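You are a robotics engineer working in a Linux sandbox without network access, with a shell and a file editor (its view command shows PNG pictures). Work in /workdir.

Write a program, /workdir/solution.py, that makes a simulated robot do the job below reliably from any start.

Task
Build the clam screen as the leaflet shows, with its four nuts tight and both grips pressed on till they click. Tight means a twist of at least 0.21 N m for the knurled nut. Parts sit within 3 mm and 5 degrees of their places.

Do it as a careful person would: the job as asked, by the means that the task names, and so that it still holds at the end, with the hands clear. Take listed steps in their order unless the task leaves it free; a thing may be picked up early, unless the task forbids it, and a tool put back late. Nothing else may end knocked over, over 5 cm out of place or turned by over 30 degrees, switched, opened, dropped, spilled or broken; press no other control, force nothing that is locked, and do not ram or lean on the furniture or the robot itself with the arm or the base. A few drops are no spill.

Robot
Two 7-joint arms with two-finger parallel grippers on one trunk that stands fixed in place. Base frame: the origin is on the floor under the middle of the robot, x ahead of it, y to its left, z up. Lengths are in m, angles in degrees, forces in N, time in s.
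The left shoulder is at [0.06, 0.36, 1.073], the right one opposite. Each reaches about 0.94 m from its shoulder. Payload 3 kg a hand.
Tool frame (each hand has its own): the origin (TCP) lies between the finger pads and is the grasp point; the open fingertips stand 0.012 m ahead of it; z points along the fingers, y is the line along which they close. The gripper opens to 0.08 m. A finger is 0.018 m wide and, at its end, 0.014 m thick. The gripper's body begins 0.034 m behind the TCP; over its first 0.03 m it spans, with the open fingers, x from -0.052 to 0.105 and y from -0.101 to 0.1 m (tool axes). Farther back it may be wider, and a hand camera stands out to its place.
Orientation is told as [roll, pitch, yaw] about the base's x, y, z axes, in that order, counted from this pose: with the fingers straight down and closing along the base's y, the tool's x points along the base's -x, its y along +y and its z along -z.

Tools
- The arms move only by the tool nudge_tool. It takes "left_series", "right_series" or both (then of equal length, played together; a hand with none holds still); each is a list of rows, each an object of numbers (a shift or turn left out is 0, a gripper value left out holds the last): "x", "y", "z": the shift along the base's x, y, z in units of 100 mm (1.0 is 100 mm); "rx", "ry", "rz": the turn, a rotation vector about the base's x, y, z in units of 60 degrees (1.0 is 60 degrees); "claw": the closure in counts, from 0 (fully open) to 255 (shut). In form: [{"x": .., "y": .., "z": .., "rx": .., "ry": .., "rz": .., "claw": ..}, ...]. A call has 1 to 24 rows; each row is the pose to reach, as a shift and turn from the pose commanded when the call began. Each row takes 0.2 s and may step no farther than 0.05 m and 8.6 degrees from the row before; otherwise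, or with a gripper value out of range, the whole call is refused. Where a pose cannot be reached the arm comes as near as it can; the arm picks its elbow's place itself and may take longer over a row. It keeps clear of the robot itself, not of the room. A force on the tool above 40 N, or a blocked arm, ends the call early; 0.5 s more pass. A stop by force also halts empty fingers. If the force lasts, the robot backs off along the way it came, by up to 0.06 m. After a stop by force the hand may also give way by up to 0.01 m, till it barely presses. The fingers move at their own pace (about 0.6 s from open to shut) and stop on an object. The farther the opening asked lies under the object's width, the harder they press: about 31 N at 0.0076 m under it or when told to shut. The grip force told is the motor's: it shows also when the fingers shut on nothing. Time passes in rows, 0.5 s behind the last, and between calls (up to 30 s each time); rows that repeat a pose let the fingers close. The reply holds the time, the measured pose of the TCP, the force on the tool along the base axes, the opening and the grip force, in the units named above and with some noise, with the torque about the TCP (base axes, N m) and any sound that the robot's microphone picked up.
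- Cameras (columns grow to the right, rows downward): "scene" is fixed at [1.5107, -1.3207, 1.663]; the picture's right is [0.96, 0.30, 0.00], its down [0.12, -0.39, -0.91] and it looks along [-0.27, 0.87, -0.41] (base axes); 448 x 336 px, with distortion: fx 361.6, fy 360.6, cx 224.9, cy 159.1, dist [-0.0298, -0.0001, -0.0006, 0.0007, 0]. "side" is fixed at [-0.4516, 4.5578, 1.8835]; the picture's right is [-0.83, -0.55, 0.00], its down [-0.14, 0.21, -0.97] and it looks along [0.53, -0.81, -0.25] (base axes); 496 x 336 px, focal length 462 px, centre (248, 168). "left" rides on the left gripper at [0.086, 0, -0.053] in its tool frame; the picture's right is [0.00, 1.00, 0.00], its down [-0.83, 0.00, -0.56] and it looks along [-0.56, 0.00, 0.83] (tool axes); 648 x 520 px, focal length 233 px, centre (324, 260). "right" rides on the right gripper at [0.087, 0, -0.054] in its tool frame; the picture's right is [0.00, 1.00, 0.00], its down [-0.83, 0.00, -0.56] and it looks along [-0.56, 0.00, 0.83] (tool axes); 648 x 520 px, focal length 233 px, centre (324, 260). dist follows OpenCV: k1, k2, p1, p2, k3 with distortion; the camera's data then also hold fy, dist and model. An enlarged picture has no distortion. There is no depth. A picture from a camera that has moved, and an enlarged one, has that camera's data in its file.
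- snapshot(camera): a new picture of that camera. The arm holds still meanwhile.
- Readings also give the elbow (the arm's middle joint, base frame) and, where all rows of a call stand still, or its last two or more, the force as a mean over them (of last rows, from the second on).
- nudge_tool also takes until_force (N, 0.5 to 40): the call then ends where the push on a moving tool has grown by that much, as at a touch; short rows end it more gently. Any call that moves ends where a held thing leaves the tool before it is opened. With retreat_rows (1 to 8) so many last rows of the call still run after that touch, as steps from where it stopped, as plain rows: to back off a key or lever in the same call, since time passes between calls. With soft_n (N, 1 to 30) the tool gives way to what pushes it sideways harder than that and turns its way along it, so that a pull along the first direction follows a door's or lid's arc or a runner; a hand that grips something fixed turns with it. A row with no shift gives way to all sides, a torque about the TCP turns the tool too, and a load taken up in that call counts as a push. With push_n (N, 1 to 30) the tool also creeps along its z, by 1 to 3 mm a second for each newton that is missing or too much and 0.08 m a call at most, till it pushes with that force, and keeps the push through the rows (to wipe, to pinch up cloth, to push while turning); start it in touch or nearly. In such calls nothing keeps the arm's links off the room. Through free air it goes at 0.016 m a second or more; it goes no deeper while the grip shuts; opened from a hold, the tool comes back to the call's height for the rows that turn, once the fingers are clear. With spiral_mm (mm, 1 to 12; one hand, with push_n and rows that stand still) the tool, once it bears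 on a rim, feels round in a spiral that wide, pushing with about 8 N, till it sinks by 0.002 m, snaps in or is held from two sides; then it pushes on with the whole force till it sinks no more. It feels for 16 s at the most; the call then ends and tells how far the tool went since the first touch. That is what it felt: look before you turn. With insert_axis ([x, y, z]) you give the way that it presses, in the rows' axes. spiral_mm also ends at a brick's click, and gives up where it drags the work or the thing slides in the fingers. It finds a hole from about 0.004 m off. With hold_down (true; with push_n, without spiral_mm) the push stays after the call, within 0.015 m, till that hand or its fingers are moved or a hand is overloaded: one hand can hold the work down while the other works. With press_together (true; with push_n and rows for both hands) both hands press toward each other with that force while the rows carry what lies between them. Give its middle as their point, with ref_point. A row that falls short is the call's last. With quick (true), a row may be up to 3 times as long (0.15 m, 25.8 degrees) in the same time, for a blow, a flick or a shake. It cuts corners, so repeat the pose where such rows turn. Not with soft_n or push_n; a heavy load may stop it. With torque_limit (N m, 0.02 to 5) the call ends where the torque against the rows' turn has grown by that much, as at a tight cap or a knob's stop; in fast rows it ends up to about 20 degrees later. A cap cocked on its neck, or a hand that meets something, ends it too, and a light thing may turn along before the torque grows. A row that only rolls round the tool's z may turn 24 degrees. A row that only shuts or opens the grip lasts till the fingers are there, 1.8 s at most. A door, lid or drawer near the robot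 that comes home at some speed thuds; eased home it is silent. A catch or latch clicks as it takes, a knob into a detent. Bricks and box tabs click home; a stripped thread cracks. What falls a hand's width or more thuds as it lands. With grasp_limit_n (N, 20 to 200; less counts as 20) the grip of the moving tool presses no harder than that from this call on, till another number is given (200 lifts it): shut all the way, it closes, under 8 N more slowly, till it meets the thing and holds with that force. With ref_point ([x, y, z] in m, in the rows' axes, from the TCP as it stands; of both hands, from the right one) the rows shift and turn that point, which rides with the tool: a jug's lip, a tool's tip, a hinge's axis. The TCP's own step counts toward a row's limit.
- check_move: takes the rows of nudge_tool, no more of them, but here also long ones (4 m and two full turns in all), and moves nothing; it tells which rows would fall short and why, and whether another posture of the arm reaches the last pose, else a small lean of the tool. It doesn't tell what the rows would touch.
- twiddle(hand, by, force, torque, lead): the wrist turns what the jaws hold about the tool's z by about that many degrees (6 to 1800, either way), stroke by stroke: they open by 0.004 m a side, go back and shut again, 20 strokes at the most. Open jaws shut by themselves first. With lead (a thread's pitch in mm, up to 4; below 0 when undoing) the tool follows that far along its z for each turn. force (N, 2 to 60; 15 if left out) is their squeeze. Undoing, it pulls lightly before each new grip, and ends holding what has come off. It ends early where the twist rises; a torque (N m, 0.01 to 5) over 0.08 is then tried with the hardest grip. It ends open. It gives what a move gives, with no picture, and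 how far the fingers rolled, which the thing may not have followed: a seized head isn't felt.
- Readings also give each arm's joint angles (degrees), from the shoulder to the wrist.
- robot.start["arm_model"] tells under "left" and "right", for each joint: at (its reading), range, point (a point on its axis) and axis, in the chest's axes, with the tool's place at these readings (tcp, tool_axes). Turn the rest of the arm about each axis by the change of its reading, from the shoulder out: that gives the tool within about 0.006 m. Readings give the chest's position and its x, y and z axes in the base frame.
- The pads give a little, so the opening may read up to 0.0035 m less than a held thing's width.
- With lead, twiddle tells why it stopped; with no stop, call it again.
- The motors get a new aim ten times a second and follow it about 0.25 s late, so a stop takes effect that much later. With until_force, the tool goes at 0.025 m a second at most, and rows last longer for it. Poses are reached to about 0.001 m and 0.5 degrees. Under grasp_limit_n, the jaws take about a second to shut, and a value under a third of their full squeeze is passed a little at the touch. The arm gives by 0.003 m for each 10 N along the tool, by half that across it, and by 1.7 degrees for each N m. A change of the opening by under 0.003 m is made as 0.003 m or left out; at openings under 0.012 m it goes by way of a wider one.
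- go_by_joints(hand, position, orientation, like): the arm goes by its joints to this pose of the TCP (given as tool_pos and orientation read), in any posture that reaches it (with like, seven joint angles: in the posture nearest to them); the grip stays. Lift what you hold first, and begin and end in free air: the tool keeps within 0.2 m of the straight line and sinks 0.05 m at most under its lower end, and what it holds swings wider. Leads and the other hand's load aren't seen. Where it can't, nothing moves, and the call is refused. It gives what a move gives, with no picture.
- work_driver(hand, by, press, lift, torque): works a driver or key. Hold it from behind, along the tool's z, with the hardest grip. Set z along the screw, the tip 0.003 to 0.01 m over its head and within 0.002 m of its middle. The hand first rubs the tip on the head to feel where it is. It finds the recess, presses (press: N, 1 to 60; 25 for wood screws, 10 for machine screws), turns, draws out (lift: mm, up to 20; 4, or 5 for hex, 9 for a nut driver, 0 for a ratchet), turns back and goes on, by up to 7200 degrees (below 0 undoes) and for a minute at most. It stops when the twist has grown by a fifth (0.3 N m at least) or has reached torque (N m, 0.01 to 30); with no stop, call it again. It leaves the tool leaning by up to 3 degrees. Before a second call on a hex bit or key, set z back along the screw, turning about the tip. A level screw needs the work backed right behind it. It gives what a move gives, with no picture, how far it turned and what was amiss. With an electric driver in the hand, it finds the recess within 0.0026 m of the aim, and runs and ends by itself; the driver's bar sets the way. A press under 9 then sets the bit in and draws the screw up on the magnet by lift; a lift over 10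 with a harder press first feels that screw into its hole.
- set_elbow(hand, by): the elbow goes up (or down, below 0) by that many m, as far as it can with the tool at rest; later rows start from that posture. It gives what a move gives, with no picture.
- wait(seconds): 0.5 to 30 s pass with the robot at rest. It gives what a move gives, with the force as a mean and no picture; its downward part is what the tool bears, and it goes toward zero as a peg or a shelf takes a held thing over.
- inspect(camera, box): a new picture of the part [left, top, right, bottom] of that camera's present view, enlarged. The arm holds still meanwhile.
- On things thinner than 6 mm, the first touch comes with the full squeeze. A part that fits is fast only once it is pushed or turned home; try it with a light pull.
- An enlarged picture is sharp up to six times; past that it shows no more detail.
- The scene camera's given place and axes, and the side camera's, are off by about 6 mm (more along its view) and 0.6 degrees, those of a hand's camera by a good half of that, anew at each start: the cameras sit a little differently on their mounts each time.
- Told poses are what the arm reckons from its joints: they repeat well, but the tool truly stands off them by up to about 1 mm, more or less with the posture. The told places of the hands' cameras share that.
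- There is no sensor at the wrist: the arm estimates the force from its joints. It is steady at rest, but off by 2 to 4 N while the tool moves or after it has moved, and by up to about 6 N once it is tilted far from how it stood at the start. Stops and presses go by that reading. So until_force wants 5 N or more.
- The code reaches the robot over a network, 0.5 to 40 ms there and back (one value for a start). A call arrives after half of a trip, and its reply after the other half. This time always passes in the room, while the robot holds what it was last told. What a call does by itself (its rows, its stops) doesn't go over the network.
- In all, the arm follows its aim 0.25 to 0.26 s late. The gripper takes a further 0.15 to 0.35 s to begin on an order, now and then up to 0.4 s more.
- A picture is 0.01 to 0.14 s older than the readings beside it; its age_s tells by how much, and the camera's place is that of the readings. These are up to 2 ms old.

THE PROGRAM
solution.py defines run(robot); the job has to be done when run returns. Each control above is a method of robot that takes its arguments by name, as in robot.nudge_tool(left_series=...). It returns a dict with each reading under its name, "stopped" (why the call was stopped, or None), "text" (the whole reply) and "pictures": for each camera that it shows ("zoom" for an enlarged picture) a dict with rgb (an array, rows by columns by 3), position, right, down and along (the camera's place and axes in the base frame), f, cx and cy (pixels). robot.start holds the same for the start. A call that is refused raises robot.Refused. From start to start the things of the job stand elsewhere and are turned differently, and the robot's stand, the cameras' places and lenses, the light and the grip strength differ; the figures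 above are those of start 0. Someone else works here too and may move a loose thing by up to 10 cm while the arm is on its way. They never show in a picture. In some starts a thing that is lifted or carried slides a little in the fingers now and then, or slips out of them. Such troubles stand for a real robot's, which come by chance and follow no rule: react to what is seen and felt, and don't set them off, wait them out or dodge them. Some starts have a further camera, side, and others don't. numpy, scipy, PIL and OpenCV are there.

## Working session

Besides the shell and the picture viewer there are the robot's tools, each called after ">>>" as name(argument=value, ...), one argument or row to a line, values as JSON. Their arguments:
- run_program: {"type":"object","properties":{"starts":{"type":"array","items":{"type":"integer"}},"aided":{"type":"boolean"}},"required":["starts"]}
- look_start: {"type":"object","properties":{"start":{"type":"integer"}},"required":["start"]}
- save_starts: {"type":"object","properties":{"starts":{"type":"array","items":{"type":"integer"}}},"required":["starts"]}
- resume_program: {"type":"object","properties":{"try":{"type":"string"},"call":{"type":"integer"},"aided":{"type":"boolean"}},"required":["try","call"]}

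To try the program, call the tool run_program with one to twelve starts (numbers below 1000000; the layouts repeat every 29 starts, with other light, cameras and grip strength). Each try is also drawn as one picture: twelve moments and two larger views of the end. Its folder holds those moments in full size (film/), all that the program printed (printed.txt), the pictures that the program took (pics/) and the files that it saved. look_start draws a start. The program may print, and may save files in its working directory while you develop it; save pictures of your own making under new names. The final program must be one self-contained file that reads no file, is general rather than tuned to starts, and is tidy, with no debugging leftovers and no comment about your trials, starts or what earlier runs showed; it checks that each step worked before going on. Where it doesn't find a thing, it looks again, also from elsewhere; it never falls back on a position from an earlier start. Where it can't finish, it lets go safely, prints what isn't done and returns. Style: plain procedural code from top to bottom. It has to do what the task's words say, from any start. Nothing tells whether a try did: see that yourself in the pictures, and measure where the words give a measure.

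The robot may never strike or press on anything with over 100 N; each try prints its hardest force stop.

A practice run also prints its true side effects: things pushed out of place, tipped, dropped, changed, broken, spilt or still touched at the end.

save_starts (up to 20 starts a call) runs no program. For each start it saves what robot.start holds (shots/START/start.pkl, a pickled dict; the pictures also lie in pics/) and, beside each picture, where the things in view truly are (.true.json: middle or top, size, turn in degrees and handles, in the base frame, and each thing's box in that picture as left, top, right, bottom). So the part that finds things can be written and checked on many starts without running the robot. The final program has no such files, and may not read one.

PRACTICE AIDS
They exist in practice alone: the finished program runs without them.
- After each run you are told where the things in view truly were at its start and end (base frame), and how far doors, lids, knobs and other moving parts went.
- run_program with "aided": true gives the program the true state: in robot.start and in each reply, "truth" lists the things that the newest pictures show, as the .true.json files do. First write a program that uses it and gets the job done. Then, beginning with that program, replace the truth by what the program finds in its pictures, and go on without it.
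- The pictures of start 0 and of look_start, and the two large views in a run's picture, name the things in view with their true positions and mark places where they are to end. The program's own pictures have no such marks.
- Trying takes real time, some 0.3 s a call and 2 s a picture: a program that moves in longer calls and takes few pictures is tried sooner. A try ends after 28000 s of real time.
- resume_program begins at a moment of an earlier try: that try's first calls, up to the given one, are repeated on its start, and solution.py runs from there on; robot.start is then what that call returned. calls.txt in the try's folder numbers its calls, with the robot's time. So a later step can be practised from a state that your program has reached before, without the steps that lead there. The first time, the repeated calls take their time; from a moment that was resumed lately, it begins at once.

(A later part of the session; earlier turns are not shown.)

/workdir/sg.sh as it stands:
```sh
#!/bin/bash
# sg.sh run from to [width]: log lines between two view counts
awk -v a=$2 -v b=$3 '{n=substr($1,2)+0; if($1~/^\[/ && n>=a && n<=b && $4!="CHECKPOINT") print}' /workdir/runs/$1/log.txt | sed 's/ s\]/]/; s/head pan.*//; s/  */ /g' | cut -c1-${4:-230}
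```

```bash
cd /workdir && for f in runs/051*/log.txt; do grep TROUBLE $f | grep -v "dropped\|held thing" | sed "s/^\[\([0-9]*\) [^]]*\] TROUBLE/${f:14:3} \1/; s/ < work_on.*//" | cut -c1-90 | awk '{k=$0; sub(/^[0-9]+ [0-9]+ /,"",k); if(k!=p) print; p=k}'; done; ./sg.sh 051_start676 100 122 210 | grep -v "lie\|held\|carried\|frame frame\|entry"| head -24;  grep -h "DROP blue" -A40 runs/051*/log.txt | grep "\] take" | grep -o "^\[[0-9]*\|take [a-z]* [a-z]*\|> [a-z]*\|seen [0-9.]* miss [0-9.]* E.* t[0-9]* hold" | tr '\n' ' ' | sed 's/\[/\n/g' | grep tipped | sed 's/seen.*miss [0-9.]* -> /> /' | cut -c1-40,80-170
```

```text
672 165 a grip is not where it was seen take < fill
672 177 a grip is not where it was seen take < shift_part < <genexpr> < fill
673 56 an arm fell short play < play < advance < move < back_out < stand_up
673 63 a notched strip lies upside down take < fill
674 30 the fingers do not get round the nut take < shift_part < bring_frame
675 59 an arm fell short play < play < advance < move < back_out < stand_up
675 164 a nut is not in sight fill
676 110 the hands cannot get at a bar fill
676 226 an arm fell short play < play < advance < move < settle < travel < close_views < t
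676 230 an arm fell short play < play < travel < close_views < take < fill
677 157 the fingers do not find the nut take < fill
678 38 a notched strip lies upside down take < stand_up
678 45 a notched strip lies upside down take < fill
678 51 a notched strip lies upside down take < stand_up
679 19 the fingers do not find the grip take < shift_part < bring_frame
679 62 a notched strip lies upside down take < fill
681 38 an arm fell short play < play < advance < move < back_out < stand_up
683 54 a notched strip cannot be stood up stand_up
[101 c370 751s] take right bar [ 0.8355 -0.3901 0.7381] y84.84 t-0.0 seen 0.68 miss 1.61 -> bar [ 0.8338 -0.3889 0.7391] y84.89 t-0.3 seen 0.99 miss 0.43 E0,-0,-1 y0 t90 hold [-0.008 0. 0.006] 0.026 2.478
[101 c373 757s] gripped r [ 0.8328 -0.3973 0.7451] off [-0.2 -0.5 -0.1] F [-0.2, -0.4, -0.9] T [0.08, 0.03, -0.03] w 0.0112 37.5 
[101 c375 760s] !! DROP bar 3 [ 0.7816 -0.3193 0.823 ]
[101 c377 764s] TROUBLE dropped play < travel < hover < put_in < fill < work_on < build
[105 c388 785s] seated bar 4 0.04 9.7
[105 c388 785s] stock frame [ 0.6426 -0.0296 0.7304] y89.27 t-0.0 seen 0.75 miss 1.74 ba ba re re nu on nu nu gr gr ['E-13,12,12 y-3 t90', 'E-3,1,3 y11 t93', 'E-1,-1,-1 y-0 t4', 'E-1,2,-2 y0 t2', 'X', 'E-1,-1,0
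[105 c388 785s] plan 2.542 right bar [ 0.839 -0.3673 0.7382] y53.92 t0.1 seen 0.78 miss 1.44 bar [0.6435 0.0364 0.7524] y179.27 t0.0 [ 0. -0. 0.]
[107 c392 806s] take right bar [ 0.839 -0.3673 0.7382] y53.92 t0.1 seen 0.78 miss 1.44 -> bar [ 0.8366 -0.366 0.7406] y55.42 t3.4 seen 0.99 miss 0.45 E-1,-0,0 y10 t93 hold [-0.008 0. 0.006] 0.026 2.481
[107 c395 811s] gripped r [ 0.8319 -0.3732 0.7463] off [ 0. -0.4 0.1] F [0.9, -0.3, -1.6] T [0.06, 0.18, 0.03] w 0.0109 38.1 
[109 c405 829s] felt 4.2 [ 0.5 -0.2 -1.2] False
[109 c406 830s] down -0.2 [ 1.2 -0.1 -2.3] False
[110 c409 833s] seated bar 1 1.00 0.4
[110 c409 833s] TROUBLE the hands cannot get at a bar fill < work_on < build
[114 c423 859s] seated bar 4 0.14 16.2
[114 c423 859s] stock frame [ 0.6425 -0.0298 0.7299] y89.23 t-0.0 seen 0.72 miss 1.79 ba re re on nu nu nu gr gr ['E-14,14,12 y-1 t90', 'E-4,-0,-0 y-0 t4', 'E0,2,-2 y0 t2', 'E-3,4,0 y82 t90', 'X', 'E-1,-0,0 t0'
[114 c423 859s] TROUBLE the hands cannot get at a bar fill < work_on < build
[118 c435 895s] seated bar 4 0.14 18.0
[118 c435 895s] stock frame [ 0.6427 -0.0301 0.7302] y89.14 t-0.1 seen 0.75 miss 1.74 ba re re nu on nu nu gr gr ['E-2,1,0 y0 t90', 'E-3,-0,0 y-0 t4', 'E1,1,-0 y0 t2', 'E-1,-0,0 t0', 'E0,1,0 y86 t90', 'X', 'X',
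[118 c435 895s] plan 3.852 right bar [ 0.8784 -0.394 0.738 ] y84.60 t0.0 seen 0.69 miss 1.44 bar [0.6442 0.069 0.752 ] y-0.86 t0.0 [ -2. -18. 0.]
[120 c439 913s] take right bar [ 0.8784 -0.394 0.738 ] y84.60 t0.0 seen 0.69 miss 1.44 -> bar [ 0.8759 -0.3933 0.7387] y84.56 t-0.2 seen 1.00 miss 0.47 E0,0,-1 y0 t90 hold [-0.008 -0. 0.006] 0.026 3.787
[120 c442 918s] gripped r [ 0.8735 -0.4002 0.7439] off [ 0.2 0.9 -0.5] F [-0.1, 0.9, 1.1] T [-0.11, -0.02, 0.11] w 0.0112 38 
[122 c452 937s] felt 3.7 [ 1.3 1.1 -3. ] False
[122 c453 938s] down -0.4 [ 1.2 -3.2 0.4] False
53 take left tipped > tipped seen 0.58 m
55 take left tipped > tipped seen 0.62 m
40 take left tipped > tipped seen 0.63 m
58 take left tipped > tipped seen 0.88 m
53 take left tipped > tipped seen 0.57 m
55 take left tipped > tipped seen 0.61 m
61 take left tipped > tipped seen 0.92 m
38 take left tipped > blue seen 0.95 mis
37 take left tipped > tipped seen 0.71 m
```

```bash
cd /workdir && ls && wc -l src/*.py && cat fin.sh mk.sh && cat src/00_head.py src/10_arm.py
```

```text
__pycache__
base.py
cal0.py
dev.py
dn.py
dr.py
ds.py
e1.py
e10.py
e11.py
e12.py
e13.py
e2.py
e3.py
e4.py
e5.py
e6.py
e7.py
e8.py
e9.py
ed.py
fin.sh
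final_v8.py
kin.py
lg.py
ls.sh
mk.sh
mont.py
nl.py
off.py
p1.py
p2.py
p3.py
p4.py
p5.py
p6.py
p7.py
pics
pv.py
quiet.py
runs
sg.sh
shots
sl.sh
solution.py
src
src_v1
src_v10
src_v2
src_v3
src_v4
src_v4pre
src_v5
src_v6
src_v7
src_v8
src_v9
st.py
start0
t1.py
t10.py
t11.py
t12.py
t13.py
t14.py
t15.py
t16.py
t17.py
t18.py
t19.py
t2.py
t20.py
t21.py
t22.py
t23.py
t24.py
t25.py
t26.py
t27.py
t28.py
t29.py
t3.py
t30.py
t31.py
t32.py
t33.py
t34.py
t35.py
t4.py
t40.py
t41.py
t42.py
t43.py
t44.py
t45.py
t46.py
t47.py
t48.py
t49.py
t5.py
t50.py
t51.py
t52.py
t53.py
t54.py
t55.py
t56.py
t57.py
t58.py
t59.py
t6.py
t60.py
t61.py
t62.py
t63.py
t64.py
t65.py
t66.py
t67.py
t68.py
t69.py
t7.py
t70.py
t8.py
t9.py
tb.py
truths.py
tv.py
tw.py
v
   43 src/00_head.py
  202 src/10_arm.py
   77 src/20_see.py
  140 src/30_chart.py
  134 src/40_fit.py
  260 src/50_find.py
  331 src/60_plan.py
  384 src/70_handle.py
  330 src/80_build.py
  112 src/90_run.py
 2013 total
#!/bin/bash
cd /workdir; cat src/*.py | grep -v '#D$' | python3 -c "import sys; print(sys.stdin.read().rstrip())" > solution.py; python3 -m py_compile solution.py
python3 - <<'P'
import ast,re
s=open('/workdir/solution.py').read(); t=ast.parse(s)
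names=[n.name for n in t.body if isinstance(n,ast.FunctionDef)]+[x.id for n in t.body if isinstance(n,ast.Assign) for x in n.targets if isinstance(x,ast.Name)]
print('unused',[n for n in names if len(re.findall(r'\b%s\b'%n,s))<2 and n!='run'])
import builtins
glob=set(names)|{'Trouble'}|{a.asname or a.name for n in t.body if isinstance(n,(ast.Import,ast.ImportFrom)) for a in n.names}
for f in [n for n in t.body if isinstance(n,ast.FunctionDef)]:
    st={n.id for n in ast.walk(f) if isinstance(n,ast.Name) and isinstance(n.ctx,ast.Store)}|{n.arg for n in ast.walk(f) if isinstance(n,ast.arg)}|{n.name for n in ast.walk(f) if isinstance(n,(ast.FunctionDef,ast.ExceptHandler)) and n is not f and n.name}
    ld={n.id for n in ast.walk(f) if isinstance(n,ast.Name) and isinstance(n.ctx,ast.Load)}
    if ld-st-glob-set(dir(builtins)): print('undefined',f.name,ld-st-glob-set(dir(builtins)))
    if st-ld-{'_'}: print('never read',f.name,st-ld-{'_'})
    if st&set(names): print('shadows',f.name,st&set(names))
print(len(s.splitlines()),'lines, longest',max(map(len,s.splitlines())))
P
#!/bin/bash
cd /workdir; cat src/*.py dev.py "$@" > solution.py; python3 -m py_compile solution.py
"""Builds the clam screen: notched strips, bars, clamp strips, nuts and grips, in that order."""
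import contextlib
import math

import cv2
import numpy as np
from scipy import ndimage
from scipy.optimize import least_squares
from scipy.spatial.distance import cdist
from scipy.spatial.transform import Rotation

SIDE = {'left': 1, 'right': -1}
UP = np.array([0., 0., 1.])
TABLE = 0.720

# Length, width and height of the parts as they lie. A part's x runs along it, a grip's towards its bore.
# 'tipped' is a notched strip on its side, with the notches towards its y; 'edged' is a clamp strip on its edge.
# A nut that has fallen on the table comes to rest in one of three ways, with its top tilted towards its x by TILT.
# One that is 'lodged' on or between other things may lie in any way, and its own axes are tilted with it.
FALLEN = ('leaning', 'on edge', 'upturned', 'lodged')
TILT = {'nut': 0, 'leaning': 41, 'on edge': 90, 'upturned': 180, 'lodged': 0}
SIZE = {'frame': (0.300, 0.194, 0.020), 'blue': (0.296, 0.022, 0.016), 'tipped': (0.296, 0.016, 0.022),
        'red': (0.296, 0.022, 0.009), 'edged': (0.296, 0.009, 0.022), 'bar': (0.192, 0.012, 0.012),
        'grip': (0.060, 0.025, 0.025), 'nut': (0.028, 0.028, 0.018), 'leaning': (0.030, 0.028, 0.022),
        'on edge': (0.018, 0.028, 0.028), 'upturned': (0.028, 0.028, 0.018), 'lodged': (0.028, 0.028, 0.018)}
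MATERIAL = {'frame': 'steel', 'blue': 'blue', 'tipped': 'blue', 'red': 'red', 'edged': 'red', 'bar': 'steel', 'nut': 'brass',
            'grip': 'dark'}
NAME = {'blue': 'notched strip', 'tipped': 'notched strip', 'red': 'clamp strip', 'edged': 'clamp strip', 'bar': 'bar',
        'grip': 'grip', **dict.fromkeys(TILT, 'nut')}
NEEDED = {'blue': 2, 'bar': 7, 'red': 2, 'nut': 4, 'grip': 2}
TIGHT = 0.21

# Posts of the frame, from its middle: place, radius and height of the tip.
STUDS = [(u, v, 0.003, 0.049) for v in (-0.085, 0.085) for u in (0.135, -0.135)]
PEGS = [(u, 0., 0.004, 0.032) for u in (0.138, -0.138)]

S = {}


class Trouble(Exception):
    """A step did not go as planned."""


# ---------------------------------------------------------------- geometry

def turn(vector):
    return Rotation.from_rotvec(vector).as_matrix()


def spin(yaw):
    return turn(UP * math.radians(yaw))


def heading(vector):
    return math.degrees(math.atan2(vector[1], vector[0]))


def towards(yaw):
    return spin(yaw)[:, 0]


def wrap(angle, period=360):
    return (angle + period / 2) % period - period / 2


def unit(vector):
    return vector / np.linalg.norm(vector, axis=-1, keepdims=True)


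def angle_between(axes, other):
    return np.degrees(np.arccos(np.clip(((axes * other).sum((-2, -1)) - 1) / 2, -1, 1)))


def at_height(point, z):
    return np.array([point[0], point[1], z])


def tool(side, pitch=0., roll=0.):
    """Tool axes with the camera towards the heading `side`; pitch lifts the camera, roll leans sideways."""
    return (spin(side) @ turn([math.radians(roll), 0, 0]) @ turn([0, -math.radians(pitch), 0])
            @ np.diag([1., -1., -1.]))


def bearing(hand, point):
    return heading([point[0] - 0.06, point[1] - 0.36 * SIDE[hand]])


def split(hand, point, axes):
    """Lean vector and camera heading of a pose, the heading unwrapped within the wrist's range."""
    normal = np.cross(-UP, axes[:, 2])
    size = np.linalg.norm(normal)
    lean = normal / max(size, 1e-9) * math.atan2(size, -axes[2, 2])
    middle = bearing(hand, point) + 135 * SIDE[hand]
    return lean, middle + wrap(heading((turn(-lean) @ axes)[:, 0]) - middle)


# ---------------------------------------------------------------- arm model

def forward(hand, joints):
    start = S['robot'].start
    model = start['arm_model'][hand]
    axes = np.tile(np.eye(3), (len(joints), 1, 1))
    shift = np.tile(start['chest position'], (len(joints), 1))
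    lines, points = [], []
    for j in range(7):
        line, point = unit(np.array(model['axis'][j])), np.array(model['point'][j])
        lines.append(axes @ line)
        points.append(axes @ point + shift)
        axes = axes @ turn(np.radians(joints[:, j] - model['at'][j])[:, None] * line)
        shift = points[-1] - axes @ point
    tcp = axes @ np.array(model['tcp']) + shift
    lines, points = np.stack(lines, 2), np.stack(points, 2)
    jacobian = np.concatenate([np.cross(lines, tcp[:, :, None] - points, axis=1), 0.2 * lines], 1)
    return tcp, axes @ np.array(model['tool_axes']).T, jacobian


def postures(hand, poses):
    """Joint angles for each pose, and the degrees left to the nearest limit (negative: out of reach)."""
    goal, goal_axes = np.array([p for p, _ in poses]), np.array([r for _, r in poses])
    low, high = np.array(S['robot'].start['arm_model'][hand]['range'], float).T
    low[3] = 30
    rest = np.array([[-bearing(hand, p) * SIDE[hand], 25, 0, 105, 0, 45,
                      (split(hand, p, r)[1] - bearing(hand, p)) * SIDE[hand] - 180] for p, r in poses])
    joints = rest.copy()
    for i in range(60):
        tcp, axes, jacobian = forward(hand, joints)
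        twist = Rotation.from_matrix(goal_axes @ axes.transpose(0, 2, 1)).as_rotvec()
        error = np.concatenate([goal - tcp, 0.2 * twist], 1)
        back = jacobian.transpose(0, 2, 1)
        inverse = back @ np.linalg.inv(jacobian @ back + 4e-4 * np.eye(6))
        inward = np.clip(low + 25 - joints, 0, None) - np.clip(joints - high + 25, 0, None)
        pull = np.radians((rest - joints) * [0, 0, 0.1, 0, 0.03, 0, 0] + 0.3 * inward)[:, :, None] * (i < 45)
        step = np.degrees(inverse @ (error[:, :, None] - jacobian @ pull) + pull)[:, :, 0]
        joints = np.clip(joints + step / np.maximum(1, np.abs(step).max(1, keepdims=True) / 12), low, high)
    miss = np.linalg.norm(error, axis=1)
    return joints, np.where(miss < 0.001, np.minimum(joints - low, high - joints).min(1), -1000 * miss)


# ---------------------------------------------------------------- motion

def act(name, **arguments):
    reply = getattr(S['robot'], name)(**arguments)
    if 'left_tool_pos' in reply:
        S['reading'] = reply
        S['sounds'] += ' '.join(line for line in reply['text'].splitlines() if line.startswith('heard'))
    watch(name, reply)  #D
    return reply


def reading(hand, name):
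    return np.array(S['reading'][hand + '_' + name])


def pose(hand):
    axes = Rotation.from_euler('xyz', reading(hand, 'orientation'), degrees=True).as_matrix() @ tool(180)
    return reading(hand, 'tool_pos') - UP * S['sag'][hand], axes


def claw_for(width):
    return float(np.clip(255 * (1 - width / 0.08), 0, 255))


def play(series, width=None, **options):
    """Runs each hand through its poses, one a row; returns the reply of the last call."""
    for first in range(0, max(map(len, series.values())), 20):
        rows = {}
        for hand, poses in series.items():
            origin, start = S['aim'][hand]
            steps = [[*(point - origin) * 10, *Rotation.from_matrix(axes @ start.T).as_rotvec(degrees=True) / 60]
                     + ([] if width is None else [claw_for(width)]) for point, axes in poses[first:first + 20]]
            rows[hand + '_series'] = [dict(zip(('x', 'y', 'z', 'rx', 'ry', 'rz', 'claw'), map(float, s))) for s in steps]
        reply = act('nudge_tool', **rows, **options)
        short = 'out of reach' in reply['text']
        yielded = reply['stopped'] or short or 'push_n' in options or 'soft_n' in options
        for hand, poses in series.items():
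            S['aim'][hand] = pose(hand) if yielded else poses[first:first + 20][-1]
        if short:
            raise Trouble('an arm fell short')
        if reply['stopped']:
            break
    return reply


def path(hand, start, goal, step):
    (origin, origin_axes), (point, axes) = start, goal
    lean0, side0 = split(hand, origin, origin_axes)
    lean1, side1 = split(hand, point, axes)
    angle = abs(side1 - side0) + np.degrees(np.linalg.norm(lean1 - lean0))
    count = max(1, math.ceil(max(np.linalg.norm(point - origin) / step, angle / 8.4)))
    return [(origin + (point - origin) * t, turn(lean0 + (lean1 - lean0) * t) @ tool(side0 + (side1 - side0) * t))
            for t in np.arange(1, count + 1) / count]


def advance(hand, point=None, axes=None, width=None, step=0.04, **options):
    """Straight move; returns why it stopped early, or None."""
    point = S['aim'][hand][0] if point is None else np.array(point, float)
    poses = path(hand, S['aim'][hand], (point, S['aim'][hand][1] if axes is None else axes), step)
    return play({hand: poses + poses[-1:]}, width, **options)['stopped']


def move(hand, *goal, **options):
    stopped = advance(hand, *goal, **options)
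    if stopped:
        raise Trouble(stopped)


def settle(hand):
    """In free air, makes up for what pushes and stops have left between the hand and its aim."""
    goal, measured = S['aim'][hand], pose(hand)
    if np.linalg.norm(measured[0] - goal[0]) > 0.0018 or angle_between(measured[1], goal[1]) > 0.8:
        note('settle', hand, ((measured[0] - goal[0]) * 1000).round(1), angle_between(measured[1], goal[1]))  #D
        S['aim'][hand] = measured
        move(hand, *goal)


def unwind(hand):
    """Turns the open hand about its fingers till the last joint is well inside its range."""
    point, axes = S['aim'][hand]
    joint = reading(hand, 'joint angles')[6]
    excess = (joint - np.clip(joint, -135, 45)) * SIDE[hand]
    if abs(excess) > 1:
        play({hand: [(point, axes @ spin(yaw)) for yaw in np.linspace(0, excess, 6)[1:]]})


def set_jaws(hand, width):
    """Opens or shuts the fingers, once more if a force halts them; returns the opening reached."""
    for _ in range(2):
        if not play({hand: [S['aim'][hand]] * 4}, width)['stopped']:
            break
    return float(reading(hand, 'gripper_width'))


def repose(hand, point, axes):
    """Goes to a pose in free air by the joints, into the model's own posture."""
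    joints = postures(hand, [(point, axes)])[0][0]
    angles = Rotation.from_matrix(axes @ tool(180).T).as_euler('xyz', degrees=True)
    try:
        act('go_by_joints', hand=hand, position=(point + UP * S['sag'][hand]).tolist(), orientation=angles.tolist(),
            like=joints.tolist())
    except S['robot'].Refused:
        return False
    S['aim'][hand] = pose(hand)
    return True
```

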